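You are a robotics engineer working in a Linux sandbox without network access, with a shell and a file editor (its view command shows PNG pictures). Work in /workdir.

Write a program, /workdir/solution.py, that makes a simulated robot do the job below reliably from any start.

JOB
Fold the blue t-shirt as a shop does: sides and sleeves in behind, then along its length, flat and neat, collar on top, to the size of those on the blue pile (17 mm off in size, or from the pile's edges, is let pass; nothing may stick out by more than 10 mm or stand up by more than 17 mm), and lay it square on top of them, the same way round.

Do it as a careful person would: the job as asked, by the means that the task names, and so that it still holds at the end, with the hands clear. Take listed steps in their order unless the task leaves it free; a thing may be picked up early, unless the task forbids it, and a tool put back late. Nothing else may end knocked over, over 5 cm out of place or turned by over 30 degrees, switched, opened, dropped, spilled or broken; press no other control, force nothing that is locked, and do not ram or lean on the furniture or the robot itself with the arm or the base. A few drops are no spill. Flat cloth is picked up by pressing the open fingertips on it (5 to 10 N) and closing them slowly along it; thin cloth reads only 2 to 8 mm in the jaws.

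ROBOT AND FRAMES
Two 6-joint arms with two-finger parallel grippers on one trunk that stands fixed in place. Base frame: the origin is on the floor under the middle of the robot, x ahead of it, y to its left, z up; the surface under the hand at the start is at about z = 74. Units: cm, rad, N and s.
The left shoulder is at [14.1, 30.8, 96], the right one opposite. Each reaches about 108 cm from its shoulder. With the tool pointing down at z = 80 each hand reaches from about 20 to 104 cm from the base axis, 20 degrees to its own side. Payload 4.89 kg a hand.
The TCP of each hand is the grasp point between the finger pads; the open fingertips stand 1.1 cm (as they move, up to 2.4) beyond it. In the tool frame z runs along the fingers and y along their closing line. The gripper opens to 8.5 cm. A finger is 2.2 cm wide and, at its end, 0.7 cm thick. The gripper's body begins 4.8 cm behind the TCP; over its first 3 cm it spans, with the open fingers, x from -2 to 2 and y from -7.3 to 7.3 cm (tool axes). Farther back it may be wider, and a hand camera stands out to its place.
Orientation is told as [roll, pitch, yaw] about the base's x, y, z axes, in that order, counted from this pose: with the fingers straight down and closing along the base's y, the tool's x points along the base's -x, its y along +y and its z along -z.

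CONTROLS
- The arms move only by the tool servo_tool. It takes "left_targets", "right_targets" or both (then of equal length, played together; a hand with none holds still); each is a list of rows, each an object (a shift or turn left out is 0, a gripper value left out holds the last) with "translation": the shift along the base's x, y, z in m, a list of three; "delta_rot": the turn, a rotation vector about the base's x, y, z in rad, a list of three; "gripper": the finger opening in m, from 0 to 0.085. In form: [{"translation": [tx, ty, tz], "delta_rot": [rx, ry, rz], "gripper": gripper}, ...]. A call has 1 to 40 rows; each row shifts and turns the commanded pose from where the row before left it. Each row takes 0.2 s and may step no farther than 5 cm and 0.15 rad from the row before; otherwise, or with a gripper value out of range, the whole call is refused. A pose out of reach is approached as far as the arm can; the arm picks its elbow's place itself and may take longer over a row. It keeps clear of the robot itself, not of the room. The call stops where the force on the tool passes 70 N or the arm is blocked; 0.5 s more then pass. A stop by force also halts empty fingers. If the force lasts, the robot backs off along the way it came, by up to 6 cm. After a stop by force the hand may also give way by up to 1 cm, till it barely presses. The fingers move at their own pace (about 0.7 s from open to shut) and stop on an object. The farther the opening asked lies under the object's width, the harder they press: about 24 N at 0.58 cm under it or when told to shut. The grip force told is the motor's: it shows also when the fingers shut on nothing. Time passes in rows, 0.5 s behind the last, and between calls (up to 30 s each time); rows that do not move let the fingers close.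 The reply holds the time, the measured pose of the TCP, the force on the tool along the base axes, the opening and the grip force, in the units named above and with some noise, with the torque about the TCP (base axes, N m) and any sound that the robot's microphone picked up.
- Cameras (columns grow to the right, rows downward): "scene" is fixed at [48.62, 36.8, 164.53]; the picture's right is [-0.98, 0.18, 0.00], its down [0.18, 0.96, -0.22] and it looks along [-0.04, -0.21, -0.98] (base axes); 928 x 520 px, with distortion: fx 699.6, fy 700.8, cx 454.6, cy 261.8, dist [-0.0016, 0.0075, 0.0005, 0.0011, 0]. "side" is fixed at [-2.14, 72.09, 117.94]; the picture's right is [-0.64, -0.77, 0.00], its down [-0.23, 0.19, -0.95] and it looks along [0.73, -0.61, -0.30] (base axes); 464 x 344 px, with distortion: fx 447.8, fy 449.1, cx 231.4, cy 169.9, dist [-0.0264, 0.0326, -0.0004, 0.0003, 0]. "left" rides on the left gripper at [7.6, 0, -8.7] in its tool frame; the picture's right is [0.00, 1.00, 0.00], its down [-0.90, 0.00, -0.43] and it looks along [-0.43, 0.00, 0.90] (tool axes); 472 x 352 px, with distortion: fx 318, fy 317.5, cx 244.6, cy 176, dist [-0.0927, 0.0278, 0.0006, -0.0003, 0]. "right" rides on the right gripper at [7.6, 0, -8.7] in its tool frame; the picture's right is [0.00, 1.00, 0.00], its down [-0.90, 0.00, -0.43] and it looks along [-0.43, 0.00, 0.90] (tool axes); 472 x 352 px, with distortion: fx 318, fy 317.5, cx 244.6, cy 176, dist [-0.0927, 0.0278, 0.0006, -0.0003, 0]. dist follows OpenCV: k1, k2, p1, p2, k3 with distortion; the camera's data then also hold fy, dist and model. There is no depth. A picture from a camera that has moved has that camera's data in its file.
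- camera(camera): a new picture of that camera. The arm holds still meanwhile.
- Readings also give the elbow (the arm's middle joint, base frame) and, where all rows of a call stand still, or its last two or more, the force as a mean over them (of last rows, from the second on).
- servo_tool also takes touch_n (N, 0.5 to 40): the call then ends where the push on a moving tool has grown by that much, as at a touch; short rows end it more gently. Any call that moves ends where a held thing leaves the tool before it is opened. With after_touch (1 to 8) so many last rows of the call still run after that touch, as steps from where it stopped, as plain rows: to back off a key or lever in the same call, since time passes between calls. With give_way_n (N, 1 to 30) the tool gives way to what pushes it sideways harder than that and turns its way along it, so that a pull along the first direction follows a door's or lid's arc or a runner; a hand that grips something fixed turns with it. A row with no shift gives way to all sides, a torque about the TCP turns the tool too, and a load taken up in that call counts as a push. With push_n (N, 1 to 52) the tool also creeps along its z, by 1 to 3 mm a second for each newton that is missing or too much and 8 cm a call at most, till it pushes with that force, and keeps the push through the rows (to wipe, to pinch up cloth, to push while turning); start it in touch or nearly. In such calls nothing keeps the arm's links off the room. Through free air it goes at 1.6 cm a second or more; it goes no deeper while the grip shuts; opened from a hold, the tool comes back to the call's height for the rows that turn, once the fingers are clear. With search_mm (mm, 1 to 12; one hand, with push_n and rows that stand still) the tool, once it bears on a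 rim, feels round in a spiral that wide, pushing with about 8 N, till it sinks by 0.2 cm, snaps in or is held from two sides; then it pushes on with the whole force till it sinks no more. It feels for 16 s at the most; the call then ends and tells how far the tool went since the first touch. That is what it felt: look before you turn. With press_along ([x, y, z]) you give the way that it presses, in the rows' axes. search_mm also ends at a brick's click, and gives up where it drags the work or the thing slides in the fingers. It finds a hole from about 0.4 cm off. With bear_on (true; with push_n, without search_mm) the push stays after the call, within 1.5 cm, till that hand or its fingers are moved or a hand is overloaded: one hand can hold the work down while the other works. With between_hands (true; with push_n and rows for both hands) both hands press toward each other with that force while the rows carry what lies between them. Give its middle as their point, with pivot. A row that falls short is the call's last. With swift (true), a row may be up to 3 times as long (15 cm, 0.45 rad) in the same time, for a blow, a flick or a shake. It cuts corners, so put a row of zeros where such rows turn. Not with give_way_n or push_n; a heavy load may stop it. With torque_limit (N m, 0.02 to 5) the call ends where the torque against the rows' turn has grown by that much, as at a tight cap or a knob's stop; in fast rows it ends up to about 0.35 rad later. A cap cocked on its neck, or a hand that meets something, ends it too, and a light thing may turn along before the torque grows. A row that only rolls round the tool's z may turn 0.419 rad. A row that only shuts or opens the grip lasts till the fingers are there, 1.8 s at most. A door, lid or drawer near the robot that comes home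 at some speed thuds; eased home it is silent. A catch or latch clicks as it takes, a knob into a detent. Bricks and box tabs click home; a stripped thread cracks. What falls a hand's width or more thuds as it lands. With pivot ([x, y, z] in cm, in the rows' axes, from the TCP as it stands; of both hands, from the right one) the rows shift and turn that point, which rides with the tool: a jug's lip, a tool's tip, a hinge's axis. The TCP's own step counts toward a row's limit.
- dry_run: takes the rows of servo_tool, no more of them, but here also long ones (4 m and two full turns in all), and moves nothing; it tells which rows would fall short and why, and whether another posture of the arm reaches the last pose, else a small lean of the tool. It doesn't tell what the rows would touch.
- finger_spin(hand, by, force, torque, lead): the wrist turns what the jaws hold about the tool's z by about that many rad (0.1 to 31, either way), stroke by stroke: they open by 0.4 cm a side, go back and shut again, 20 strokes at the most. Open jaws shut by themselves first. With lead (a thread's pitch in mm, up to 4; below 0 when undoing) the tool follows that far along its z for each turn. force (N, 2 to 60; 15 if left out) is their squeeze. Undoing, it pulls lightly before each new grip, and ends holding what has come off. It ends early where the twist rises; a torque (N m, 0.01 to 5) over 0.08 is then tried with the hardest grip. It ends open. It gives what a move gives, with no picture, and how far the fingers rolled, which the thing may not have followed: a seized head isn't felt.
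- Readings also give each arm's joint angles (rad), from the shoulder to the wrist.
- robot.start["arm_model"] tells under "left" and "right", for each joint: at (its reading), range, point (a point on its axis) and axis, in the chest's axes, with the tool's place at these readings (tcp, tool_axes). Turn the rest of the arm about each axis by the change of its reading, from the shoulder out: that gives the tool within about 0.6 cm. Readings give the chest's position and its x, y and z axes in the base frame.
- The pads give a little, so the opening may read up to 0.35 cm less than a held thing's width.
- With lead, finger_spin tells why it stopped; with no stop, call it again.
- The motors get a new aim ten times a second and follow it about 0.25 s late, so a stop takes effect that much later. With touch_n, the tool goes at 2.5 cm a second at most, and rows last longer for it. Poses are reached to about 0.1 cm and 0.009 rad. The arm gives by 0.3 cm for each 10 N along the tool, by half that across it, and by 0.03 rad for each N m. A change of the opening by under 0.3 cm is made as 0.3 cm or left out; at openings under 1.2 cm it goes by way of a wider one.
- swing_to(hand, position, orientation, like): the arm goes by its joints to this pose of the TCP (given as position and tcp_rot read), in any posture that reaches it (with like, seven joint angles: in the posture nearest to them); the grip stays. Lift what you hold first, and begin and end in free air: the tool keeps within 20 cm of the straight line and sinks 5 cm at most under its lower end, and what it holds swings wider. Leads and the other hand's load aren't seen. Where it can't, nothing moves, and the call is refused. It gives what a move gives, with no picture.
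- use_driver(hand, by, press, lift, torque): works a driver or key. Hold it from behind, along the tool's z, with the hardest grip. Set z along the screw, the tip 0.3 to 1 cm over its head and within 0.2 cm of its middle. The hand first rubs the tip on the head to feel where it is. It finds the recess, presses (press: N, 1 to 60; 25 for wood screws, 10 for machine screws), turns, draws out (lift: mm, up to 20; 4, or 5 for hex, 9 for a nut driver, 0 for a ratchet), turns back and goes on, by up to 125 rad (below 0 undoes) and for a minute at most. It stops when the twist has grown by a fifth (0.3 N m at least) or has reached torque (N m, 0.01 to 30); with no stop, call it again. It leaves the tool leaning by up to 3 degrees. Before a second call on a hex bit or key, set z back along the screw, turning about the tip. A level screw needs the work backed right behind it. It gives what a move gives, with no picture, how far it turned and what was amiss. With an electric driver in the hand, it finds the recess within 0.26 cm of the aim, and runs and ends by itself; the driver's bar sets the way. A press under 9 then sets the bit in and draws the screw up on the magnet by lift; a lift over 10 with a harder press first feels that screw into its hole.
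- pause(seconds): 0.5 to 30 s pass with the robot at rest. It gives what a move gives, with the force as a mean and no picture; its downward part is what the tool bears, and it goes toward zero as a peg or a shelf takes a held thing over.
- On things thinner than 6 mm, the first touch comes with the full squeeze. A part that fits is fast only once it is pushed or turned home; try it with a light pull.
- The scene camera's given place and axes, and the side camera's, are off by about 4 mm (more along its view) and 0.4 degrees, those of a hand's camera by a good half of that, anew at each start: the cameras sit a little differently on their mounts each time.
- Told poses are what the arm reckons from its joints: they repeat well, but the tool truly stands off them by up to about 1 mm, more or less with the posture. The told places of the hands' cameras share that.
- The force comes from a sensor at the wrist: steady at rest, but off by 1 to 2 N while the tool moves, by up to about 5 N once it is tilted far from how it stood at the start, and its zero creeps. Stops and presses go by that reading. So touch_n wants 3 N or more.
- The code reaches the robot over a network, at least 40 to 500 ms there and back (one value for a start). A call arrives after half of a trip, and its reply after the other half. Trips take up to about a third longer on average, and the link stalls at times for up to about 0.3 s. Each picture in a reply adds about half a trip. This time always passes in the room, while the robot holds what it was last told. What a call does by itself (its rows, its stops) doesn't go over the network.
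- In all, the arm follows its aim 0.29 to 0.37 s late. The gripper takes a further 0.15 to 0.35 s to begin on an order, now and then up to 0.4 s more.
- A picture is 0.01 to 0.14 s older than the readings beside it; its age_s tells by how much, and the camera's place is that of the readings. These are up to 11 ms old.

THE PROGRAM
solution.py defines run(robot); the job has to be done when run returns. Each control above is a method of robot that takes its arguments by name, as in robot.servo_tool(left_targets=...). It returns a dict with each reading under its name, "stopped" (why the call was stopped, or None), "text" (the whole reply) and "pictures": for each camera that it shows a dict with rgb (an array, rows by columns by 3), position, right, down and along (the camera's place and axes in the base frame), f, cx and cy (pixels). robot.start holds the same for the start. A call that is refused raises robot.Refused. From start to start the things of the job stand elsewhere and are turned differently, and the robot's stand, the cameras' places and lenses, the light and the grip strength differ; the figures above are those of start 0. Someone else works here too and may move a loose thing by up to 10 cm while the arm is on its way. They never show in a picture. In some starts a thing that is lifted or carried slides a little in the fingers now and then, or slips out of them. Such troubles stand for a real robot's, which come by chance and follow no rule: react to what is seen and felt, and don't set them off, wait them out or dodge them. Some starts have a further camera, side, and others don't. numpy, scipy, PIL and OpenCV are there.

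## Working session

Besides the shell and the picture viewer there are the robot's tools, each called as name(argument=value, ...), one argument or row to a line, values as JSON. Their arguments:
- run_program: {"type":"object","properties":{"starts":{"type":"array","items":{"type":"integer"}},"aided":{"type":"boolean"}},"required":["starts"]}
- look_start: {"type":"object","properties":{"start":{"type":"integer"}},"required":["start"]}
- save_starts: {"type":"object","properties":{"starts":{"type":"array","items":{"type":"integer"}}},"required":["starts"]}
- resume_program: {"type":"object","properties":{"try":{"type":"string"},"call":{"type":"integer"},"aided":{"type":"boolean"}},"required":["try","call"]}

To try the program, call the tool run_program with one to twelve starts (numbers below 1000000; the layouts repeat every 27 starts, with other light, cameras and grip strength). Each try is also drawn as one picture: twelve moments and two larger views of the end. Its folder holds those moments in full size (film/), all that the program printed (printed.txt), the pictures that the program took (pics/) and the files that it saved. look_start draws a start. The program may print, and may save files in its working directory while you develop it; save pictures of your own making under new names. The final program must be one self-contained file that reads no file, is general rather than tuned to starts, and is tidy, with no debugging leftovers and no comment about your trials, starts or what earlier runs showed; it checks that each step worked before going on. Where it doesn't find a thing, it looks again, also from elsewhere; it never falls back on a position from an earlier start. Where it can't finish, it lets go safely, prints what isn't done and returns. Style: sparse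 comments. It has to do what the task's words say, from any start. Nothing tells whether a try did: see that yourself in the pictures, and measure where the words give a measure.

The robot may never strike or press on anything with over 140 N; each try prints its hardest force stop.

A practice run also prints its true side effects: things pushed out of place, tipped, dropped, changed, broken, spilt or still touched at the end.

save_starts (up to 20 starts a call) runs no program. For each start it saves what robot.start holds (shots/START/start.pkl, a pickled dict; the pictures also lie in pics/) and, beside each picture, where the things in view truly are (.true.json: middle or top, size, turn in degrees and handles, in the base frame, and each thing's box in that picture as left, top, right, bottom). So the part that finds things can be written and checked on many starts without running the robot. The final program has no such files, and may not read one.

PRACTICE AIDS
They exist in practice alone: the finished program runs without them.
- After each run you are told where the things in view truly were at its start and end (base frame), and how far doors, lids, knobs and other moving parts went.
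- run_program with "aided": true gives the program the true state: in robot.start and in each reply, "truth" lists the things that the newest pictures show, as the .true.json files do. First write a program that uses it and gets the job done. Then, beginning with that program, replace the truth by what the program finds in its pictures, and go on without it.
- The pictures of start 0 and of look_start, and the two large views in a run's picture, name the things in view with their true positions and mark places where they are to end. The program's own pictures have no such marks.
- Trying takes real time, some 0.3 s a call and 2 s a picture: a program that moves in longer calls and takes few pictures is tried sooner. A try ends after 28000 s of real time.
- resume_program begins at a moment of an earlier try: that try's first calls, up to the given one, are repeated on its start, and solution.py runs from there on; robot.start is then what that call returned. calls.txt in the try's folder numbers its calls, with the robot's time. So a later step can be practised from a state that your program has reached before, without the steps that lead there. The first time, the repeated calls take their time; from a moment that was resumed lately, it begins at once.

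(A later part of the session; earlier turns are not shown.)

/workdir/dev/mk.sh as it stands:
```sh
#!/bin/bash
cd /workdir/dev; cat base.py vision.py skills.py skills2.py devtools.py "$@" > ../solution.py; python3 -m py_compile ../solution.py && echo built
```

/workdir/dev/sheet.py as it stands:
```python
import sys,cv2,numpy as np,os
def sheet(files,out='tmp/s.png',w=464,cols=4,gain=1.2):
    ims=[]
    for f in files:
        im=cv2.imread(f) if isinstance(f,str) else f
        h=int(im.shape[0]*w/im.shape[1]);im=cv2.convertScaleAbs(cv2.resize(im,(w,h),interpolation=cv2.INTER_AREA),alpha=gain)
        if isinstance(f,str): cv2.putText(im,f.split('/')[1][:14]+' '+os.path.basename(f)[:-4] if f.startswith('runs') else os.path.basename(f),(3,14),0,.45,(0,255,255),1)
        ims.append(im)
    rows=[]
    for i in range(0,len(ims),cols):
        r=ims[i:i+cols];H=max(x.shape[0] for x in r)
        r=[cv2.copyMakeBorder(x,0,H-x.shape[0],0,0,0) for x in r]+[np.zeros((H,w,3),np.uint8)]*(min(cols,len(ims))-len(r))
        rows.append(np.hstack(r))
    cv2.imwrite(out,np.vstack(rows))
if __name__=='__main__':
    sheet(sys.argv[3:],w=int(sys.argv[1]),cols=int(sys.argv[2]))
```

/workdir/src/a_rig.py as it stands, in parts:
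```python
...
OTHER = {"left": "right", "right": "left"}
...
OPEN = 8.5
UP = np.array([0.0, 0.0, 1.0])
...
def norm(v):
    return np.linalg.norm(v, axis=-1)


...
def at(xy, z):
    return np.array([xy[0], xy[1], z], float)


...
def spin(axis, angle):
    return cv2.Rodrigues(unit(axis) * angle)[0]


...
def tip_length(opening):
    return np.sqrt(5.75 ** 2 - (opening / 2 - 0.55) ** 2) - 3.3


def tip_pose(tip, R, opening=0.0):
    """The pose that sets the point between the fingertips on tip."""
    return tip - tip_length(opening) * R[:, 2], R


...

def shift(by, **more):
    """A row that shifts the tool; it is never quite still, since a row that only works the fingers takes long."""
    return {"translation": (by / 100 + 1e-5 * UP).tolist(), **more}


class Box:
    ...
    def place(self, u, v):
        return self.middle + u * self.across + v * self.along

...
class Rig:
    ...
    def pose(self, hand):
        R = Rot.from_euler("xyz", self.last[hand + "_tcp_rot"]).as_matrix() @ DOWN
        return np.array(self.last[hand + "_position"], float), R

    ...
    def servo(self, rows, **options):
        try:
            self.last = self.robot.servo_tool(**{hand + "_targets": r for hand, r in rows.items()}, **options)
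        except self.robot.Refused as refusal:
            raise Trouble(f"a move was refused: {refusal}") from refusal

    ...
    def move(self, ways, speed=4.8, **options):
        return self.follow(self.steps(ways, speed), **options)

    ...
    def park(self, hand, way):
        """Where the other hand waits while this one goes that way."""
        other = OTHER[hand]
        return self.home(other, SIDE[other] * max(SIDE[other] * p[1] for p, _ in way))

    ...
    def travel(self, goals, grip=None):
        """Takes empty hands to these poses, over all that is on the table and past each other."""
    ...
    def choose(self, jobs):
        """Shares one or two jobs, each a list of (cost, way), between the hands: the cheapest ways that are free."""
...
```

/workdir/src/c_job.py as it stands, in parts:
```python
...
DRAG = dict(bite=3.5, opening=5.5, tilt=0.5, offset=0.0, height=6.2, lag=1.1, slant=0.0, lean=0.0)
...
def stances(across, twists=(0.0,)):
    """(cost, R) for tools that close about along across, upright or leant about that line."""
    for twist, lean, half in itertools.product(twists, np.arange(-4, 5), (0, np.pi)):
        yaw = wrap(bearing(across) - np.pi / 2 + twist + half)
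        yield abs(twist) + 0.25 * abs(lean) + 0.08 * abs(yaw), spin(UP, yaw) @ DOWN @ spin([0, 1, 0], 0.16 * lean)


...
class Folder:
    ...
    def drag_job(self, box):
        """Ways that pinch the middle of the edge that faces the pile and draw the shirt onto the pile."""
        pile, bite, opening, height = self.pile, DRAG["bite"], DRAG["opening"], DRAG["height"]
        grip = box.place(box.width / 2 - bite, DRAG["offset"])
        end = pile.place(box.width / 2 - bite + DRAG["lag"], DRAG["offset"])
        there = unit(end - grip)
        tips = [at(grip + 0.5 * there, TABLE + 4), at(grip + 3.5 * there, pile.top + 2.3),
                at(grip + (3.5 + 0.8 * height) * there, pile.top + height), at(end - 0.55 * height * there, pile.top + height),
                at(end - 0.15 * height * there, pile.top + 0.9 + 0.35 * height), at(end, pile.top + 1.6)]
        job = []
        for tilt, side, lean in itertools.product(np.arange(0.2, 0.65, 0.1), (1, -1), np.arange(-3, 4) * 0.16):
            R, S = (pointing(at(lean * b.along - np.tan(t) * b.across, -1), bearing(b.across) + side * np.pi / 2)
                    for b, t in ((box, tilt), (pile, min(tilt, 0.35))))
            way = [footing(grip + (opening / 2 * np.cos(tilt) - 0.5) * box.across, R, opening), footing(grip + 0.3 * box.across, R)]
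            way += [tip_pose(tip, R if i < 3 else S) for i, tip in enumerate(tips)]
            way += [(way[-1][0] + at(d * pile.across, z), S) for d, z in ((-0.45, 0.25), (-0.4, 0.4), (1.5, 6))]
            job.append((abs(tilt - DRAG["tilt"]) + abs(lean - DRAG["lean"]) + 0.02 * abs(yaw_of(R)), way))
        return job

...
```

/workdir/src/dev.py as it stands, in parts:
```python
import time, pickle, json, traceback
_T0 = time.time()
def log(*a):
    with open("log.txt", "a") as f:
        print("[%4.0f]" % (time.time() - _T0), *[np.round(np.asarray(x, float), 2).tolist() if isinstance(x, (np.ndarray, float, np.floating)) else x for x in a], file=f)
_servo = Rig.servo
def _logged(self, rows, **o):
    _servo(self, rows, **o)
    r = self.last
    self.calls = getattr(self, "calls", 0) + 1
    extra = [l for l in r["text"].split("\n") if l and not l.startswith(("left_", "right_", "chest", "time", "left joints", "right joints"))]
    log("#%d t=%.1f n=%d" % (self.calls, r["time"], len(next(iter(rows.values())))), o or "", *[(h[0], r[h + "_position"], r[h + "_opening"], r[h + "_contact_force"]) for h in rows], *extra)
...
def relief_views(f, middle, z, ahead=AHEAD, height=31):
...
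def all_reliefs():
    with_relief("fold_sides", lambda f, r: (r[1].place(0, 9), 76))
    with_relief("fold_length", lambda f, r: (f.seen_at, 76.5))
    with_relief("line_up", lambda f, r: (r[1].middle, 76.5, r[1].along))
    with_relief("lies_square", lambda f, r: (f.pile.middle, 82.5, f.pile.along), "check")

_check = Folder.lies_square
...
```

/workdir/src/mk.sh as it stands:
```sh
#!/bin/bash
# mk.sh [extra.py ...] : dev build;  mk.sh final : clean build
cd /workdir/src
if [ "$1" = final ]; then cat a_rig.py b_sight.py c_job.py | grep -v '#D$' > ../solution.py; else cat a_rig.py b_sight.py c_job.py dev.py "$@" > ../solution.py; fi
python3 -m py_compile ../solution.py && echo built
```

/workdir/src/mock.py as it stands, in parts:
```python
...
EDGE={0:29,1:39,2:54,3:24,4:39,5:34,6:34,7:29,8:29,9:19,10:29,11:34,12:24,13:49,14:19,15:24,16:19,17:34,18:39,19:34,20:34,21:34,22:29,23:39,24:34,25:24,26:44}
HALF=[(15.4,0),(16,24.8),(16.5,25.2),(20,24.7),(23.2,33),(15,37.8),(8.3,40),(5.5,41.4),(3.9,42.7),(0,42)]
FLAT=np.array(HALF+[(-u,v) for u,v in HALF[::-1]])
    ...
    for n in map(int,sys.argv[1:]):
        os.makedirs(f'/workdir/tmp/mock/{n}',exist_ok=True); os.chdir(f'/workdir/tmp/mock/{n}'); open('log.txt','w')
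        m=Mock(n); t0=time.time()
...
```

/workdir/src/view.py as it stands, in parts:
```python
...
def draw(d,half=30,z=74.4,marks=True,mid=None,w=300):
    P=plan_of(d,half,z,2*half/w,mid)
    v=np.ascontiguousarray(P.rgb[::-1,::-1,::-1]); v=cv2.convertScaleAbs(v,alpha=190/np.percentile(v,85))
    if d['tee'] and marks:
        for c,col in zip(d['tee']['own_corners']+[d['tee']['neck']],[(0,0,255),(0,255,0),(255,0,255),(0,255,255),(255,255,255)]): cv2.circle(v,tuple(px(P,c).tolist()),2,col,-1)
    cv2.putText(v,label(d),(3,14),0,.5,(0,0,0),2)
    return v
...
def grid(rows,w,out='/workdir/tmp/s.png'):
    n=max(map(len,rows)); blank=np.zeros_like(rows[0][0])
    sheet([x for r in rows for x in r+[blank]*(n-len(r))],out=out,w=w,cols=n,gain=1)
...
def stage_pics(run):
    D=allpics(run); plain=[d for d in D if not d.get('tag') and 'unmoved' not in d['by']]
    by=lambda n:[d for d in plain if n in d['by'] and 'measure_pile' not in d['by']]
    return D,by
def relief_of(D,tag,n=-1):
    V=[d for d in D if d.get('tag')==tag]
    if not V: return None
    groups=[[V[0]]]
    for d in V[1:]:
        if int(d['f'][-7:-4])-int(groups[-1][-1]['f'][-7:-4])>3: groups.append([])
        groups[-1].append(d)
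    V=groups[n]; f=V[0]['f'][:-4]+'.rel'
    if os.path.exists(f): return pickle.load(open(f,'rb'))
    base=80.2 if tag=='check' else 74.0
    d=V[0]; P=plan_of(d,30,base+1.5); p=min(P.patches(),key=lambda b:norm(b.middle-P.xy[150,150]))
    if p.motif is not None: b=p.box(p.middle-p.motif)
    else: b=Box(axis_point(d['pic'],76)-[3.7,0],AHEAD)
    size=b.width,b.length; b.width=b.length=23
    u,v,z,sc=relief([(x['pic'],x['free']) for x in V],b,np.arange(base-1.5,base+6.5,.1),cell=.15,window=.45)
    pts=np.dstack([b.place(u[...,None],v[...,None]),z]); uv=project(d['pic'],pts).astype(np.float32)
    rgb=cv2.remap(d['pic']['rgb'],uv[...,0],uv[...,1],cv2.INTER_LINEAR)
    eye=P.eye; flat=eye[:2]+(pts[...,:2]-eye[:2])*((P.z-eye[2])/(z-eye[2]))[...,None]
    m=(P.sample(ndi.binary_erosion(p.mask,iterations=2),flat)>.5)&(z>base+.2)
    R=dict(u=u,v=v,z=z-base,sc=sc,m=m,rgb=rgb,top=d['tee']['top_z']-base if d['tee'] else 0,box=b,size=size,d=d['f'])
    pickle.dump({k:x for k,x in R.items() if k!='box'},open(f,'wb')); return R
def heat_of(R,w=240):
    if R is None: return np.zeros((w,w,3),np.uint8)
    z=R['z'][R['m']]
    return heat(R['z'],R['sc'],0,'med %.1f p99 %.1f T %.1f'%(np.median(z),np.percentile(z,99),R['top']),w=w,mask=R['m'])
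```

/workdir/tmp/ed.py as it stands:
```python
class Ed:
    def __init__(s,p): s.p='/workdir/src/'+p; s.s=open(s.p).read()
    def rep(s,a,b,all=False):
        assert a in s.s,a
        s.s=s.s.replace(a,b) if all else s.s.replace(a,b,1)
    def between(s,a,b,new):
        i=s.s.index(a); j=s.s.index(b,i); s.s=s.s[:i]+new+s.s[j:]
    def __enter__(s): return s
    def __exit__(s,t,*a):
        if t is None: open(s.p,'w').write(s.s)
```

```bash
cd /workdir; cat > tmp/e1.py <<'E'
import sys,re; sys.path.insert(0,'/workdir/tmp')
from ed import Ed
with Ed('a_rig.py') as e:
    e.rep('def shift(by','def nudge(by')
with Ed('c_job.py') as e:
    e.s=re.sub(r'\bshift\(','nudge(',e.s)
    e.rep('abs(lean - DRAG["lean"])','abs(lean)')
    e.rep('''            way += [tip_pose(tip, R if i < 3 else S) for i, tip in enumerate(tips)]
''','''            roll = spin(at(pile.across, 0), -DRAG["lean"])
            way += [tip_pose(tip, T) for tip, T in zip(tips, (R, roll @ R, roll @ R, roll @ S, roll @ S, S))]
''')
with Ed('dev.py') as e:
    e.rep('''    r = self.last
''','''    r = self.last
    if time.time() - _T0 > CAP: raise TimeUp()
''')
    e.rep('''_T0 = time.time()
''','''_T0 = time.time()
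CAP = 3000
class TimeUp(Exception): pass
''')
with Ed('mock.py') as e:
    e.rep("HALF=[(15.4,0),(16,24.8)","HALF=[(16,0),(16,24.8)")
E
python3 tmp/e1.py
cat > src/v1.py <<'E'

_run = run
all_reliefs()
_survey = Folder.survey
def _survey2(f):
    _survey(f)
    key = min(VARIANTS, key=lambda k: norm(np.array(PILES[k]) - f.pile.middle))
    for name, value in VARIANTS[key].items():
        if "." in name:
            a, b = name.split("."); globals()[a][b] = value
        else:
            globals()[name] = value
    log("layout", key, VARIANTS[key]); print("layout", key)
Folder.survey = _survey2
PILES = {0: (51.5,77.9), 1: (73,68.3), 2: (91,40), 3: (57.2,65.9), 4: (68.2,47.5), 6: (59.5,34.8), 7: (53.6,84.5), 8: (49.3,78.3), 9: (48,84.3), 10: (63,74.4), 11: (52.2,73.4), 12: (58.5,65.7), 13: (71.7,32.9), 14: (52.3,75.3), 15: (42.2,21.7), 16: (44.2,68), 17: (58,36.3), 18: (58.6,72.9), 19: (52.7,60.4), 20: (49.4,80.9), 21: (64.2,38), 22: (65,59.9), 23: (63.5,55.6), 24: (66.3,74), 25: (49.4,72.5), 26: (71.5,43)}
A = {"DRAG.lean": 0.3}; B = {"DRAG.offset": 1.5}; C = {"DRAG.offset": 2.0, "DRAG.slant": 0.17}; D = {"DRAG.offset": -3.0, "DRAG.slant": -0.2}
VARIANTS = {18: A, 20: A, 19: A, 12: B, 17: B, 1: B, 7: C, 10: C, 14: C, 16: D, 21: D, 24: D}
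def smooth(f, u, v, push, stroke, opening=OPEN):
    rig, pile = f.rig, f.pile
    job = [(cost, [tip_pose(at(pile.place(u + d, v), pile.top + z), R, opening) for d, z in ((0, 5.5), (0, 1.0), (stroke, 1.0))]) for cost, R in stances(pile.along)]
    ways = rig.choose([job])
    if not ways: return log("no smoothing")
    (hand, way), = ways.items()
    rig.travel({hand: way[0], OTHER[hand]: rig.park(hand, way)}, grip=opening)
    rig.move({hand: way[1:2]}, speed=0.3, touch_n=push)
    log("touch at", rig.pose(hand)[0][2] - tip_length(opening) - pile.top)
    rig.servo({hand: [nudge(at(pile.across * stroke / 3, 0))] * 3 + [nudge(UP), nudge(4 * UP)]})
    _check(f, np.zeros(2))
_stack = Folder.stack
def _stack2(f):
    _stack(f)
    smooth(f, 5.5, -1, 3, 1.5)
    f.rig.tag = "smooth"; relief_views(f, f.pile.middle, 82.5, f.pile.along); f.rig.tag = None
Folder.stack = _stack2
def run(robot):
    try:
        _run(robot)
    except TimeUp:
        print("time up")
    print("real", round(time.time() - _T0))
E
python3 - <<'E'
import numpy as np,cv2
# roll sign: across=+y, along=+x ; collar side (+x) must rise
print(cv2.Rodrigues(np.array([0,1.,0])*-.3)[0]@[1,0,0])
E
src/mk.sh v1.py; python3 src/mock.py 1 7 10 12 14 16 & python3 src/mock.py 17 18 19 20 21 24; wait; grep -v "^\[....\] #" tmp/mock/7/log.txt
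```

```text
[0.95533649 0.         0.29552021]
built
layout 17
real 7
17 t=260 calls 151 cpu 7 clear 1.8 slides 2
layout 1
real 7
1 t=254 calls 143 cpu 7 clear 2.3 slides 2
layout 7
real 13
7 t=258 calls 149 cpu 6 clear 2.9 slides 2 ('', 134, 15, -100.0, [('l', [51.0, 89.0, 82.0], [-0.0, -0.0, -1.0], '')]) ('', 135, 0, -100.0, [('l', [51.0, 90.0, 82.0], [-0.0, -0.0, -1.0], '')])
layout 18
real 14
18 t=264 calls 152 cpu 7 clear 2.3 slides 2 ('', 137, 14, -100.0, [('l', [59.0, 78.0, 82.0], [-0.0, 0.0, -1.0], '')]) ('', 138, 0, -100.0, [('l', [59.0, 79.0, 82.0], [-0.0, 0.0, -1.0], '')])
layout 19
real 20
19 t=254 calls 147 cpu 6 clear 3.1 slides 2 ('', 132, 15, -100.0, [('l', [52.0, 66.0, 82.0], [-0.0, 0.0, -1.0], '')]) ('', 133, 0, -100.0, [('l', [52.0, 66.0, 82.0], [-0.0, 0.0, -1.0], '')])
layout 10
real 20
10 t=261 calls 152 cpu 7 clear 2.9 slides 2
layout 20
real 25
20 t=259 calls 149 cpu 6 clear 3.0 slides 2
layout 12
real 26
12 t=257 calls 151 cpu 6 clear 3.2 slides 2
layout 14
real 32
14 t=256 calls 149 cpu 6 clear 3.2 slides 2
layout 21
real 33
21 t=253 calls 147 cpu 8 clear 2.8 slides 2
layout 16
real 37
16 t=257 calls 149 cpu 5 clear 3.1 slides 2 ('', 134, 14, -100.0, [('l', [41.0, 73.0, 82.0], [-0.0, -0.0, -1.0], '')]) ('', 135, 0, -100.0, [('l', [41.0, 73.0, 82.0], [-0.0, -0.0, -1.0], '')])
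layout 24
real 39
24 t=263 calls 152 cpu 6 clear 3.1 slides 2
[   7] survey [[0.3, 29.2], [0.3, 29.2]] [([51.0, 85.0], 333, False, True, 0.7), ([60.0, 40.0], 294, False, False, 0.72)]
[   8] pile [53.61, 84.5] 17.98 18.92 22.79 80.19 [-0.02, -3.3]
[   8] edge, spot 29.2 [38.2, 0.0]
[   8] layout 7 {'DRAG.offset': 2.0, 'DRAG.slant': 0.17}
[   8] spread 0 331.16 [] 0 None 21.3
[   8] changed 0.01 2377
[   8] span 27.98 1 False
[   8] spread 1 1312.76 [0.96, 0.82, 0.74] 0.96 None 9.65
[   8] flat? [2.47, 2.39, 2.47, 2.39, 2.47, 2.39, 2.47] 42.94 [0.91, 0.95, 1.0, 1.01, 0.95, 0.91] [21.41, 21.37] 1312.76
[   9] changed 0.01 2377
[   9] stretch 29.76 29.74 1.93 True
[   9] spread 2 1312.12 [0.95, 0.82, 0.82] 0.95 None 9.77
[   9] flat? [2.3, 2.48, 2.39, 2.39, 2.48, 2.39, 2.39] 42.79 [0.91, 0.95, 1.01, 1.0, 0.95, 0.91] [21.33, 21.28] 1312.12
[   9] changed 0.02 2151
[   9] span 28.52 -1 True
[   9] spread 3 1426.52 [0.96, 0.82, 0.81] 0.96 None 8.85
[   9] flat? [-0.01, -0.01, -0.01, -0.01, -0.01, -0.01, -0.01] 42.81 [0.92, 0.96, 1.01, 1.01, 0.95, 0.92] [23.08, 23.32] 1426.52
[   9] beyond 1 [7.34, 13.2]
[  10] changed 0.02 2078
[  10] kept [-0.04, 0.16] -0.1
[  10] beyond 1 [0.39, -0.36]
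[  10] first crease -0.03 0.67
[  10] beyond -1 [8.03, 13.18]
[  10] changed 0.02 2080
[  10] kept [0.1, -0.1] 0.01
[  10] beyond -1 [1.12, -0.13]
[  11] relief fold_sides
[  11] strip [59.58, 0.19] 0.51 18.4 42.98
[  11] changed 0.01 2310
[  11] relief fold_length
[  11] package [46.59, 0.07] -179.9 18.6 22.8 [-0.04, -3.22] 1.0 0.09
[  12] off stage -55.4 -19.05 -2.83 27.15
[  12] slide left 1.07 [46.59, 0.07] [49.57, 15.79] -2.83
[  12] package [49.73, 15.81] 18.41 18.7 22.91 [0.02, -3.12] 1.0 -0.02
[  12] off stage -40.22 -13.68 -0.01 27.2
[  12] slide left -0.23 [49.73, 15.81] [57.51, 57.58] -0.01
[  12] pile [53.65, 84.51] 17.89 18.92 22.86 80.19 [-0.01, -3.35]
[  12] package [57.5, 57.59] 18.06 18.73 22.89 [0.01, -3.12] 0.99 -0.01
[  12] off stage 0.02 0.0 -0.0 27.22
[  13] relief line_up
[  13] changed 0.0 2263
[  13] on pile [-0.0, -0.0] 0.13 18.73 22.9 [-0.03, -0.23] -0.02
[  13] relief lies_square
[  13] touch at 1.0
[  13] on pile [0.0, -0.0] 0.32 18.73 22.88 [-0.02, -3.36] -0.02
```

```bash
cd /workdir; sed -i 's/((0, 5.5), (0, 1.0), (stroke, 1.0))/((0, 5.5), (0, 1.3), (stroke, 1.3))/' src/v1.py; src/mk.sh v1.py; python3 src/mock.py 7 18
```

```text
built
layout 7
real 5
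7 t=258 calls 149 cpu 5 clear 2.9 slides 2
layout 18
real 12
18 t=264 calls 152 cpu 8 clear 2.3 slides 2
```

run_program(
  starts=[55,34,37,39,41,43,44,45,46,47,48,51],
  aided=true,
)

```text
start 55: the program ran to its end; ended at 290 s after 149 calls; force stops 0; side effects: none; picture: runs/018_start55/film.png
truly, at the start (base frame, cm): blue t-shirt middle [69.2, 39.3, 76.6], its own corners (two of the hem, then the upper outer ends) [[71.1, 39.4, 74.1], [65.6, 43.2, 74.1], [62.1, 45.6, 74.5], [78.3, 35.4, 74.1]], the middle of its top edge [64.3, 49.7, 74.1], 24% lying open
truly, at the end (base frame, cm): blue t-shirt middle [72.9, 67.5, 81.5], its own corners (two of the hem, then the upper outer ends) [[80.6, 71.7, 81.9], [81.6, 65.4, 81.0], [76.2, 65.2, 81.0], [74.9, 75.6, 81.1]], the middle of its top edge [83.9, 69.2, 80.4], 28% lying open
layout 1
real 2378

start 34: the program ran to its end; ended at 312 s after 161 calls; force stops 0; side effects: none; picture: runs/018_start34/film.png
truly, at the start (base frame, cm): blue t-shirt middle [62.0, 38.8, 76.6], its own corners (two of the hem, then the upper outer ends) [[63.7, 38.0, 74.1], [60.8, 44.1, 74.1], [59.0, 47.9, 74.5], [67.9, 30.9, 74.1]], the middle of its top edge [63.0, 50.3, 74.1], 24% lying open; folded blue t-shirt middle [53.6, 84.5, 79.2], turned -72.0 degrees
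truly, at the end (base frame, cm): blue t-shirt middle [53.1, 83.8, 81.5], its own corners (two of the hem, then the upper outer ends) [[59.6, 87.2, 81.0], [61.0, 83.6, 81.0], [58.9, 78.8, 81.1], [57.3, 86.8, 81.5]], the middle of its top edge [63.9, 88.2, 80.4], 29% lying open
layout 7
real 2198

start 37: the program ran to its end; ended at 354 s after 162 calls; force stops 0; side effects: none; picture: runs/018_start37/film.png
truly, at the start (base frame, cm): blue t-shirt middle [55.8, 33.8, 76.6], its own corners (two of the hem, then the upper outer ends) [[57.2, 32.5, 74.1], [56.3, 39.2, 74.1], [55.7, 43.3, 74.5], [59.0, 24.5, 74.1]], the middle of its top edge [60.3, 44.4, 74.1], 24% lying open; folded blue t-shirt middle [63.0, 74.4, 79.2], turned -89.0 degrees; folded blue t-shirt middle [63.6, 73.8, 77.1], turned -88.0 degrees
truly, at the end (base frame, cm): blue t-shirt middle [62.2, 74.4, 81.3], its own corners (two of the hem, then the upper outer ends) [[69.9, 78.0, 81.2], [68.9, 72.0, 81.0], [69.2, 76.3, 81.4], [64.6, 84.2, 80.4]], the middle of its top edge [73.5, 76.4, 80.4], 30% lying open
layout 10
real 2376

start 39: the program ran to its end; ended at 320 s after 151 calls; force stops 0; side effects: none; picture: runs/018_start39/film.png
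truly, at the start (base frame, cm): blue t-shirt middle [53.9, 32.4, 76.6], its own corners (two of the hem, then the upper outer ends) [[55.8, 32.5, 74.1], [50.3, 36.3, 74.1], [46.9, 38.7, 74.5], [63.0, 28.4, 74.1]], the middle of its top edge [49.1, 42.8, 74.1], 24% lying open; folded blue t-shirt middle [58.5, 65.8, 79.2], turned -112.0 degrees; folded blue t-shirt middle [58.4, 65.0, 77.1], turned -111.0 degrees; folded blue t-shirt middle [59.1, 65.6, 75.0], turned -113.0 degrees
truly, at the end (base frame, cm): blue t-shirt middle [57.7, 64.6, 81.4], its own corners (two of the hem, then the upper outer ends) [[67.3, 64.7, 81.4], [65.3, 59.9, 81.4], [56.2, 57.2, 80.7], [61.7, 67.9, 81.9]], the middle of its top edge [68.5, 61.4, 80.4], 28% lying open; folded blue t-shirt middle [59.0, 66.9, 79.2], turned -112.0 degrees; folded blue t-shirt middle [58.5, 65.1, 77.1], turned -111.0 degrees; folded blue t-shirt middle [59.1, 65.6, 75.0], turned -113.0 degrees
layout 12
real 2315

start 41: the program ran to its end; ended at 256 s after 147 calls; force stops 0; side effects: none; picture: runs/018_start41/film.png
truly, at the start (base frame, cm): blue t-shirt middle [50.1, 33.4, 76.6], its own corners (two of the hem, then the upper outer ends) [[51.7, 32.3, 74.1], [49.8, 38.7, 74.1], [48.5, 42.7, 74.5], [54.7, 24.6, 74.1]], the middle of its top edge [52.9, 44.5, 74.1], 24% lying open; folded blue t-shirt middle [52.3, 75.3, 79.2], turned -64.0 degrees; folded blue t-shirt middle [52.9, 74.4, 77.1], turned -63.0 degrees; folded blue t-shirt middle [53.1, 75.2, 75.0], turned -66.0 degrees
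truly, at the end (base frame, cm): blue t-shirt middle [52.1, 74.7, 81.5], its own corners (two of the hem, then the upper outer ends) [[55.9, 81.0, 80.9], [59.8, 75.6, 81.1], [59.0, 76.5, 81.3], [53.9, 80.1, 81.0]], the middle of its top edge [62.2, 79.9, 80.5], 31% lying open; folded blue t-shirt middle [52.1, 75.8, 79.2], turned -64.0 degrees
layout 14
real 2189

start 43: the program ran to its end; ended at 314 s after 147 calls; force stops 0; side effects: none; picture: runs/018_start43/film.png
truly, at the start (base frame, cm): blue t-shirt middle [52.4, 33.1, 76.6], its own corners (two of the hem, then the upper outer ends) [[54.3, 32.7, 74.1], [50.1, 38.0, 74.1], [47.5, 41.2, 74.5], [60.0, 26.7, 74.1]], the middle of its top edge [50.8, 44.5, 74.1], 24% lying open; folded blue t-shirt middle [44.2, 68.0, 79.2], turned -67.0 degrees; folded blue t-shirt middle [44.8, 67.1, 77.1], turned -66.0 degrees; folded blue t-shirt middle [45.1, 68.1, 75.0], turned -69.0 degrees
truly, at the end (base frame, cm): blue t-shirt middle [42.6, 66.9, 81.5], its own corners (two of the hem, then the upper outer ends) [[48.6, 71.0, 81.6], [50.0, 65.6, 81.1], [50.3, 65.3, 81.4], [45.5, 73.0, 81.5]], the middle of its top edge [53.5, 71.1, 80.4], 30% lying open; folded blue t-shirt middle [44.1, 68.2, 79.2], turned -68.0 degrees; folded blue t-shirt middle [44.8, 67.1, 77.1], turned -66.0 degrees; folded blue t-shirt middle [45.1, 68.1, 75.0], turned -69.0 degrees
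layout 16
real 2192

start 44: the program ran to its end; ended at 285 s after 169 calls; force stops 0; side effects: none; picture: runs/018_start44/film.png
truly, at the start (base frame, cm): blue t-shirt middle [62.7, -6.5, 76.6], its own corners (two of the hem, then the upper outer ends) [[64.2, -7.7, 74.1], [62.5, -1.2, 74.1], [61.3, 2.9, 74.5], [67.1, -15.4, 74.1]], the middle of its top edge [65.7, 4.5, 74.1], 24% lying open; folded blue t-shirt middle [58.0, 36.3, 79.2], turned -84.0 degrees; folded blue t-shirt middle [58.7, 36.2, 77.1], turned -83.0 degrees; folded blue t-shirt middle [59.2, 36.6, 75.0], turned -86.0 degrees
truly, at the end (base frame, cm): blue t-shirt middle [57.8, 35.8, 81.6], its own corners (two of the hem, then the upper outer ends) [[65.6, 38.4, 81.8], [67.0, 33.6, 81.0], [60.9, 40.4, 82.4], [58.1, 42.0, 81.1]], the middle of its top edge [68.4, 38.5, 80.4], 27% lying open; folded blue t-shirt middle [58.0, 36.8, 79.2], turned -85.0 degrees; folded blue t-shirt middle [58.7, 36.2, 77.1], turned -83.0 degrees; folded blue t-shirt middle [59.2, 36.6, 75.0], turned -86.0 degrees
layout 17
real 2026

start 45: the program ran to its end; ended at 378 s after 166 calls; force stops 0; side effects: kids tee is still touched; picture: runs/018_start45/film.png
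truly, at the start (base frame, cm): blue t-shirt middle [70.9, 36.4, 76.6], its own corners (two of the hem, then the upper outer ends) [[72.8, 36.5, 74.1], [67.3, 40.4, 74.1], [63.9, 42.8, 74.5], [80.0, 32.4, 74.1]], the middle of its top edge [66.2, 46.9, 74.1], 24% lying open; folded blue t-shirt middle [58.6, 72.9, 79.2], turned -99.0 degrees; folded blue t-shirt middle [58.8, 71.6, 77.1], turned -98.0 degrees; folded blue t-shirt middle [59.4, 72.0, 75.0], turned -101.0 degrees
truly, at the end (base frame, cm): blue t-shirt middle [67.6, -1.1, 74.3], its own corners (two of the hem, then the upper outer ends) [[89.6, 14.6, 75.7], [87.9, -13.9, 74.5], [53.9, -16.9, 75.3], [57.1, 20.9, 75.2]], the middle of its top edge [49.0, -2.4, 74.3], 93% lying open
layout 18
time up
real 3061

start 46: the program ran to its end; ended at 308 s after 157 calls; force stops 0; side effects: none; picture: runs/018_start46/film.png
truly, at the start (base frame, cm): blue t-shirt middle [67.2, 25.0, 76.6], its own corners (two of the hem, then the upper outer ends) [[69.0, 24.5, 74.1], [65.0, 29.9, 74.1], [62.5, 33.3, 74.5], [74.5, 18.4, 74.1]], the middle of its top edge [66.0, 36.4, 74.1], 24% lying open; folded blue t-shirt middle [52.7, 60.4, 79.2], turned -89.0 degrees; folded blue t-shirt middle [53.4, 59.9, 77.1], turned -88.0 degrees; folded blue t-shirt middle [53.7, 60.3, 75.0], turned -90.0 degrees
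truly, at the end (base frame, cm): blue t-shirt middle [52.5, 60.7, 81.4], its own corners (two of the hem, then the upper outer ends) [[60.3, 63.2, 81.7], [61.7, 59.6, 81.2], [53.6, 67.3, 82.1], [58.1, 66.2, 81.7]], the middle of its top edge [64.1, 60.7, 80.3], 27% lying open; folded blue t-shirt middle [52.7, 60.6, 79.2], turned -89.0 degrees; folded blue t-shirt middle [53.4, 59.9, 77.1], turned -88.0 degrees; folded blue t-shirt middle [53.7, 60.3, 75.0], turned -90.0 degrees
layout 19
real 2306

start 47: the program ran to its end; ended at 278 s after 155 calls; force stops 0; side effects: none; picture: runs/018_start47/film.png
truly, at the start (base frame, cm): blue t-shirt middle [64.3, 33.9, 76.6], its own corners (two of the hem, then the upper outer ends) [[66.0, 33.3, 74.1], [62.5, 39.0, 74.1], [60.3, 42.5, 74.5], [71.0, 26.7, 74.1]], the middle of its top edge [64.0, 45.4, 74.1], 24% lying open
truly, at the end (base frame, cm): blue t-shirt middle [48.8, 80.6, 81.5], its own corners (two of the hem, then the upper outer ends) [[56.6, 83.0, 81.1], [56.0, 77.1, 81.1], [51.6, 80.8, 81.4], [54.1, 85.0, 81.4]], the middle of its top edge [60.0, 80.5, 80.4], 30% lying open
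layout 20
real 2153

start 48: the program ran to its end; ended at 270 s after 147 calls; force stops 0; side effects: none; picture: runs/018_start48/film.png
truly, at the start (base frame, cm): blue t-shirt middle [58.4, -2.3, 76.6], its own corners (two of the hem, then the upper outer ends) [[60.3, -2.7, 74.1], [56.1, 2.5, 74.1], [53.5, 5.8, 74.5], [66.0, -8.7, 74.1]], the middle of its top edge [56.8, 9.1, 74.1], 24% lying open; folded blue t-shirt middle [64.2, 38.0, 79.2], turned -69.0 degrees; folded blue t-shirt middle [64.8, 37.2, 77.1], turned -67.0 degrees; folded blue t-shirt middle [65.1, 38.1, 75.0], turned -70.0 degrees
truly, at the end (base frame, cm): blue t-shirt middle [62.4, 36.8, 81.6], its own corners (two of the hem, then the upper outer ends) [[69.3, 39.9, 81.6], [69.7, 35.3, 80.9], [67.7, 30.2, 81.2], [63.2, 45.3, 80.6]], the middle of its top edge [73.3, 40.8, 80.4], 29% lying open; folded blue t-shirt middle [64.0, 38.3, 79.2], turned -70.0 degrees; folded blue t-shirt middle [64.8, 37.2, 77.1], turned -67.0 degrees; folded blue t-shirt middle [65.1, 38.1, 75.0], turned -70.0 degrees
layout 21
real 2189

start 51: the program ran to its end; ended at 312 s after 158 calls; force stops 0; side effects: none; picture: runs/018_start51/film.png
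truly, at the start (base frame, cm): blue t-shirt middle [63.7, 25.6, 76.6], its own corners (two of the hem, then the upper outer ends) [[65.4, 24.6, 74.1], [63.0, 30.9, 74.1], [61.5, 34.8, 74.5], [69.0, 17.2, 74.1]], the middle of its top edge [65.7, 36.9, 74.1], 24% lying open; folded blue t-shirt middle [66.3, 74.0, 79.2], turned -92.0 degrees; folded blue t-shirt middle [66.6, 73.2, 77.1], turned -91.0 degrees; folded blue t-shirt middle [67.2, 73.6, 75.0], turned -94.0 degrees
truly, at the end (base frame, cm): blue t-shirt middle [64.6, 73.0, 81.5], its own corners (two of the hem, then the upper outer ends) [[72.7, 73.3, 81.6], [72.0, 68.6, 81.1], [67.0, 72.6, 81.7], [69.1, 77.0, 81.8]], the middle of its top edge [75.9, 73.2, 81.1], 28% lying open
layout 24
real 2218
```

```bash
cd /workdir; for s in 55 34 37 39 41 43 44 45 46 47 48 51; do echo "== $s"; grep -E "layout|span|stretch|flat\?|trouble|again|first crease|strip|package|on pile|touch at|no smooth" runs/018_start$s/log.txt | cut -c8-150 | sed 's/\] [0-9.]* \[0\.[0-9, .]*\]/]/'; done | head -220
```

```text
== 55
layout 1 {'DRAG.offset': 1.5}
span 28.11 1 False
flat? [3.19, 3.19, 2.84, 2.83, 2.93, 2.65, 2.03] [21.0, 21.19] 1237.96
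stretch 29.18 29.56 2.21 True
flat? [2.84, 2.3, 2.22, 2.39, 1.95, 1.85, 1.67] [21.39, 20.99] 1253.36
span 28.04 -1 True
flat? [0.6, 0.6, 0.6, 0.2, 0.2, 0.2, 0.2] [20.68, 23.76] 1421.52
first crease -0.01 -0.3
strip [68.55, 0.21] 0.58 17.2 43.12
package [55.39, -0.32] -178.88 17.41 21.7 [-0.19, -3.35] 0.91 0.67
package [62.13, 14.33] 0.68 17.41 21.7 [-0.3, -3.25] 0.91 0.57
package [73.54, 41.85] 2.21 17.43 21.68 [-0.33, -3.1] 0.92 0.7
on pile [-0.48, 0.55] 4.88 18.92 21.47 [-0.41, 0.37] 1.76
touch at 1.37
on pile [-0.38, 0.56] 5.55 19.05 21.46 [-0.2, -2.76] 1.56
== 34
layout 7 {'DRAG.offset': 2.0, 'DRAG.slant': 0.17}
span 27.42 1 False
flat? [8.48, 5.25, 5.15, 3.99, 3.2, 2.92, 2.57] [18.61, 20.37] 1133.56
stretch 27.14 29.15 3.2 True
flat? [3.46, 2.57, 2.74, 2.74, 2.43, 1.68, 1.54] [18.21, 21.33] 1173.2
span 27.36 -1 True
flat? [1.04, 0.87, 0.86, 1.04, 0.84, 0.84, 0.64] [20.4, 23.62] 1387.8
stretch 31.29 31.46 1.16 True
flat? [0.97, 0.77, 0.57, 0.39, 0.17, -0.25, -0.03] [20.48, 23.74] 1388.64
first crease -0.01 0.12
strip [56.24, 2.66] 7.17 17.17 42.67
package [42.05, 0.65] -171.81 17.92 22.61 [0.52, -3.12] 0.91 0.46
package [46.5, 16.17] 19.45 17.94 22.37 [0.53, -2.94] 0.92 0.46
package [58.16, 58.16] 19.85 18.01 22.65 [0.53, -3.12] 0.91 0.46
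on pile [-0.39, 0.19] 0.25 18.8 22.57 [-0.45, 0.19] 0.95
touch at 1.39
on pile [-0.05, 0.12] 1.21 18.96 22.6 [0.59, -2.91] 1.09
== 37
layout 10 {'DRAG.offset': 2.0, 'DRAG.slant': 0.17}
span 28.87 1 False
span 30.43 -1 True
flat? [1.55, 1.09, 0.96, 0.89, 0.53, 0.5, 0.07] [19.07, 23.39] 1359.84
stretch 31.13 31.76 1.24 True
flat? [0.24, -0.36, -0.22, 0.01, 0.21, -0.16, 0.04] [18.93, 23.53] 1372.0
span 30.23 -1 True
flat? [1.19, 0.79, 0.79, 0.59, 0.59, 0.59, 0.59] [19.43, 23.98] 1397.28
first crease 0.02 0.21
strip [56.19, -0.69] 1.71 17.82 43.73
package [41.61, -0.97] -177.61 18.33 23.67 [0.51, -2.74] 0.9 0.65
package [47.61, 14.84] -8.45 18.23 23.67 [-0.2, -2.91] 0.88 1.25
package [59.48, 47.13] 3.35 18.14 23.72 [-0.18, -2.86] 0.88 1.18
on pile [-0.35, 0.13] 2.86 19.39 23.02 [0.12, 0.14] 1.42
touch at 1.25
on pile [-0.17, 0.15] 3.79 19.6 22.87 [0.37, -2.76] 1.64
== 39
layout 12 {'DRAG.offset': 1.5}
span 29.85 1 False
flat? [3.38, 2.93, 2.75, 2.3, 1.95, 1.95, 0.79] [20.84, 21.49] 1276.56
stretch 29.43 30.51 2.09 True
flat? [3.07, 2.26, 2.08, 1.54, 0.74, 0.49, 0.47] [20.85, 21.25] 1289.72
span 27.66 -1 True
flat? [0.8, 0.8, 0.6, 0.4, 0.2, -0.0, 0.2] [21.02, 23.02] 1419.0
first crease -0.0 -0.63
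strip [57.13, -0.25] 1.13 17.61 43.81
package [43.94, -0.63] -177.96 18.03 21.51 [-0.63, -3.38] 0.92 0.67
package [46.16, 14.76] -18.43 17.5 21.77 [-0.55, -3.45] 0.92 0.54
package [49.29, 41.25] -21.2 17.55 21.74 [-0.57, -3.48] 0.92 0.59
on pile [-0.44, 0.5] 2.14 19.87 21.53 [-1.26, 0.0] 1.78
touch at 1.46
on pile [-0.38, 0.51] 1.63 19.68 21.73 [-1.29, -3.44] 1.47
== 41
layout 14 {'DRAG.offset': 2.0, 'DRAG.slant': 0.17}
span 28.45 1 False
flat? [3.79, 3.71, 3.35, 2.9, 2.72, 2.53, 2.01] [17.1, 21.55] 1143.2
stretch 28.78 29.72 2.41 True
flat? [2.75, 1.95, 2.04, 1.68, 1.14, 0.96, 1.23] [17.43, 21.76] 1163.64
span 28.57 -1 True
flat? [0.58, 0.58, 0.98, 0.58, 0.78, 0.78, 0.98] [23.75, 17.67] 1345.04
first crease 0.01 -1.45
strip [56.43, -1.7] -0.04 18.1 43.2
package [41.77, -1.93] 178.96 18.61 22.05 [-0.53, -2.65] 0.89 0.4
package [46.8, 12.01] 30.32 18.66 21.94 [-0.32, -2.38] 0.89 0.46
package [60.19, 49.17] 26.93 18.63 22.22 [-0.33, -2.46] 0.89 0.6
on pile [-0.41, 0.51] 4.53 19.44 22.2 [-0.3, 0.42] 1.51
touch at 1.42
on pile [-0.01, 0.54] 5.87 20.12 22.58 [-0.11, -2.09] 2.05
== 43
layout 16 {'DRAG.offset': -3.0, 'DRAG.slant': -0.2}
span 28.36 1 False
flat? [3.36, 2.64, 2.47, 2.46, 2.37, 2.29, 1.84] [18.71, 20.68] 1184.96
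stretch 29.63 29.98 1.99 True
flat? [1.35, 0.56, 1.01, 1.46, 1.72, 1.46, 1.3] [18.22, 21.1] 1203.92
span 30.26 -1 True
flat? [0.19, 0.39, 0.39, 0.19, 0.19, -0.01, -0.01] [20.0, 23.42] 1415.16
first crease -0.02 0.04
strip [56.36, 0.1] 1.16 17.9 43.26
package [41.18, -0.36] -178.29 17.82 23.52 [0.02, -2.46] 0.9 0.77
package [46.37, 14.27] 24.36 18.11 23.46 [-0.07, -2.39] 0.9 0.73
package [59.46, 44.95] 24.03 17.93 23.38 [-0.05, -2.34] 0.89 0.89
on pile [-0.65, -0.68] -3.45 19.34 22.99 [0.31, -0.61] 2.03
touch at 1.32
on pile [-0.37, -0.82] -2.46 19.87 23.05 [0.66, -3.22] 2.01
== 44
layout 17 {'DRAG.offset': 1.5}
span 28.57 1 False
flat? [2.02, 1.66, 1.84, 1.76, 1.85, 1.75, 1.48] [18.1, 20.76] 1205.64
stretch 30.46 30.47 1.57 True
flat? [1.76, 1.67, 1.76, 1.32, 0.87, 0.51, 0.42] [18.81, 21.04] 1216.44
span 28.84 -1 True
flat? [-0.0, 0.2, 0.4, 0.2, 0.2, -0.0, -0.0] [24.54, 23.06] 1471.96
first crease 0.02 0.11
strip [68.66, -1.66] 1.31 17.41 43.9
package [55.1, -1.96] -177.41 18.22 22.28 [0.98, -3.46] 0.92 0.27
package [59.0, 6.7] 7.15 18.14 22.31 [0.83, -3.48] 0.92 0.37
package [61.15, 9.91] 7.73 18.17 22.38 [0.88, -3.45] 0.91 0.44
package [61.11, 10.05] 7.4 17.59 22.44 [0.94, -3.54] 0.9 0.61
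on pile [-0.42, 0.82] 4.7 18.79 21.87 [-0.85, 0.56] 1.1
touch at 1.37
on pile [-0.31, 0.72] 5.33 19.23 21.65 [0.45, -3.12] 1.05
== 45
layout 18 {'DRAG.lean': 0.3}
span 27.92 1 False
span 30.39 -1 True
flat? [2.03, 1.59, 1.14, 0.69, 0.6, 0.52, 0.16] [22.36, 21.7] 1269.28
stretch 30.88 31.71 1.36 True
flat? [1.46, 0.3, 0.02, 0.2, 0.1, 0.02, 0.12] [21.56, 22.07] 1283.12
span 28.91 1 True
flat? [0.98, 0.78, 0.57, 0.37, 0.37, 0.37, 0.57] [18.73, 23.44] 1370.12
first crease -0.09 1.64
strip [68.28, -0.09] 179.0 17.81 43.22
package [84.14, -0.14] 0.12 18.5 23.78 [0.83, -2.01] 0.87 0.76
package [55.16, 46.8] -10.08 18.68 23.7 [0.87, -2.36] 0.86 0.8
package [55.57, 47.8] -8.45 17.69 23.62 [0.85, -2.49] 0.83 1.65
again: the folded shirt isn't of the pile's size and shape
span 28.23 1 False
span 30.35 -1 True
flat? [1.87, 1.19, 0.82, 0.68, 0.56, 0.49, 0.23] [18.67, 25.04] 1374.68
stretch 31.2 31.72 1.2 True
flat? [1.7, 0.82, -0.25, -0.13, -0.38, -0.38, -0.13] [18.6, 24.85] 1378.76
span 27.04 1 True
flat? [1.8, 1.19, 0.59, 0.39, 0.39, 0.59, 0.79] [18.07, 23.74] 1382.72
== 46
layout 19 {'DRAG.lean': 0.3}
span 29.11 1 False
flat? [2.47, 1.94, 2.02, 2.02, 2.29, 2.21, 1.83] [19.07, 20.22] 1216.96
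stretch 30.14 30.07 1.77 True
flat? [1.14, 0.51, 0.87, 0.87, 0.7, 0.51, 0.6] [19.53, 20.53] 1245.76
span 29.3 -1 True
flat? [0.92, 0.95, 0.95, 0.76, 0.72, 0.54, 0.51] [24.66, 23.3] 1443.8
stretch 31.27 31.52 1.17 True
flat? [0.66, 0.66, 0.46, 0.64, 0.44, 0.06, 0.06] [24.66, 23.34] 1449.28
first crease -0.04 -0.35
strip [57.72, 2.88] 4.6 17.47 43.71
package [43.96, 1.77] -173.41 17.96 22.69 [-0.87, -3.46] 0.91 0.53
package [48.4, 17.58] -3.72 17.64 22.4 [-1.29, -3.3] 0.9 0.59
package [53.73, 33.91] 3.8 17.64 22.43 [-1.18, -3.27] 0.91 0.59
on pile [0.12, 0.66] 8.47 17.99 22.09 [0.13, 0.9] 1.44
touch at 1.31
on pile [0.35, 0.68] 8.17 18.65 22.05 [-0.62, -2.55] 1.46
== 47
layout 20 {'DRAG.lean': 0.3}
span 27.06 1 False
flat? [3.89, 3.61, 3.17, 2.82, 2.72, 2.45, 1.84] [17.74, 20.54] 1159.84
stretch 28.91 29.76 2.35 True
flat? [2.63, 1.93, 1.91, 1.91, 1.93, 1.11, 1.02] [17.37, 21.24] 1169.88
span 28.57 -1 True
flat? [1.4, 1.6, 1.4, 1.4, 1.4, 1.4, 1.2] [19.33, 23.27] 1366.6
stretch 30.76 30.85 1.42 True
flat? [0.79, 0.79, 0.79, 0.99, 0.79, 0.59, 0.79] [19.47, 23.33] 1368.84
first crease -0.03 0.11
strip [65.33, 0.49] -0.73 18.0 43.13
package [51.23, 0.86] 179.64 18.6 21.98 [0.26, -2.7] 0.92 0.45
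package [50.35, 16.72] -7.72 18.2 22.16 [-0.06, -2.82] 0.91 0.68
package [48.19, 53.99] -1.33 18.22 22.16 [0.0, -2.88] 0.91 0.59
on pile [-0.35, 0.1] 0.75 19.01 22.26 [0.22, 0.06] 1.71
touch at 1.37
on pile [0.2, 0.08] 1.27 19.81 22.16 [0.87, -2.86] 1.96
== 48
layout 21 {'DRAG.offset': -3.0, 'DRAG.slant': -0.2}
span 27.5 1 False
flat? [7.49, 4.52, 4.26, 3.55, 2.92, 2.47, 1.74] [18.97, 21.16] 1182.48
stretch 27.97 29.64 2.82 True
flat? [2.38, 1.66, 1.66, 1.21, 0.94, 0.67, 0.75] [18.67, 21.66] 1226.6
span 27.97 -1 True
flat? [0.56, 0.16, 0.18, 0.16, 0.16, -0.04, 0.16] [20.3, 23.7] 1427.76
first crease -0.01 0.06
strip [59.9, -3.35] -1.67 17.62 43.65
package [45.52, -3.31] 179.11 17.7 22.86 [0.41, -3.33] 0.92 0.12
package [59.58, 4.01] 24.43 17.92 22.5 [0.43, -3.05] 0.93 0.2
package [79.23, 15.52] 22.95 17.9 22.46 [0.27, -2.91] 0.92 0.35
on pile [-0.68, -0.87] -5.69 18.96 22.19 [0.37, -0.64] 2.11
touch at 1.43
on pile [-0.26, -0.78] -5.16 19.52 22.1 [1.3, -3.55] 1.89
== 51
layout 24 {'DRAG.offset': -3.0, 'DRAG.slant': -0.2}
span 28.44 1 False
flat? [3.55, 3.28, 3.28, 2.82, 2.75, 2.57, 2.3] [18.44, 20.27] 1171.64
stretch 29.0 29.56 2.3 True
flat? [3.02, 2.23, 2.06, 1.88, 1.85, 1.03, 1.03] [17.55, 21.79] 1172.32
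span 28.09 -1 True
flat? [0.69, 0.91, 0.92, 0.89, 0.89, 0.72, 0.69] [21.34, 23.95] 1417.04
stretch 31.28 31.39 1.16 True
flat? [0.13, 0.13, 0.13, 0.32, 0.32, 0.52, 0.52] [21.72, 23.55] 1412.56
first crease 0.01 -0.38
strip [62.24, 2.46] 4.53 17.68 43.34
package [48.16, 1.26] -173.99 18.13 22.09 [0.87, -2.96] 0.96 0.1
package [55.36, 15.87] -6.56 18.13 22.4 [0.6, -3.06] 0.95 0.13
package [71.08, 47.34] 0.33 18.2 22.26 [0.59, -3.09] 0.96 0.08
on pile [-0.92, -0.62] -2.55 19.04 21.9 [-0.15, -0.47] 1.72
touch at 1.39
on pile [-0.69, -0.62] -3.71 19.28 22.02 [0.89, -3.62] 1.71
```

```bash
cd /workdir; cat > tmp/a1.py <<'E'
import sys; sys.path.insert(0,'/workdir/src')
from view import *
run=sys.argv[1]; S=list(map(int,sys.argv[2:])); rows=[]; w=200
for s in S:
    D,by=stage_pics(f'{run}_start{s}'); z=np.zeros((w,w,3),np.uint8)
    T=lambda tag:[d for d in D if d.get('tag')==tag]
    row=[draw(by('spread')[-1],27,w=w),draw(by('fold_sides')[-1],23,w=w,marks=False) if by('fold_sides') else z,heat_of(relief_of(D,'fold_sides'),w)]
    for tag,zz in (('line_up',75.5),('check',81.7),('smooth',81.7)):
        row+=[draw(T(tag)[-5:][0],15,zz,w=w,marks=False) if T(tag) else z,heat_of(relief_of(D,tag),w)]
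    rows.append(row)
for k in range(0,len(rows),6): grid(rows[k:k+6],w,f'/workdir/tmp/s{k//6+1}.png')
E
sed -i "s/base=80.2 if tag=='check' else 74.0/base=80.2 if tag in ('check','smooth') else 74.0/" src/view.py; python3 tmp/a1.py 018 45 47 46 39 44 55 34 37 41 43 48 51
```

```text
(no output)
```

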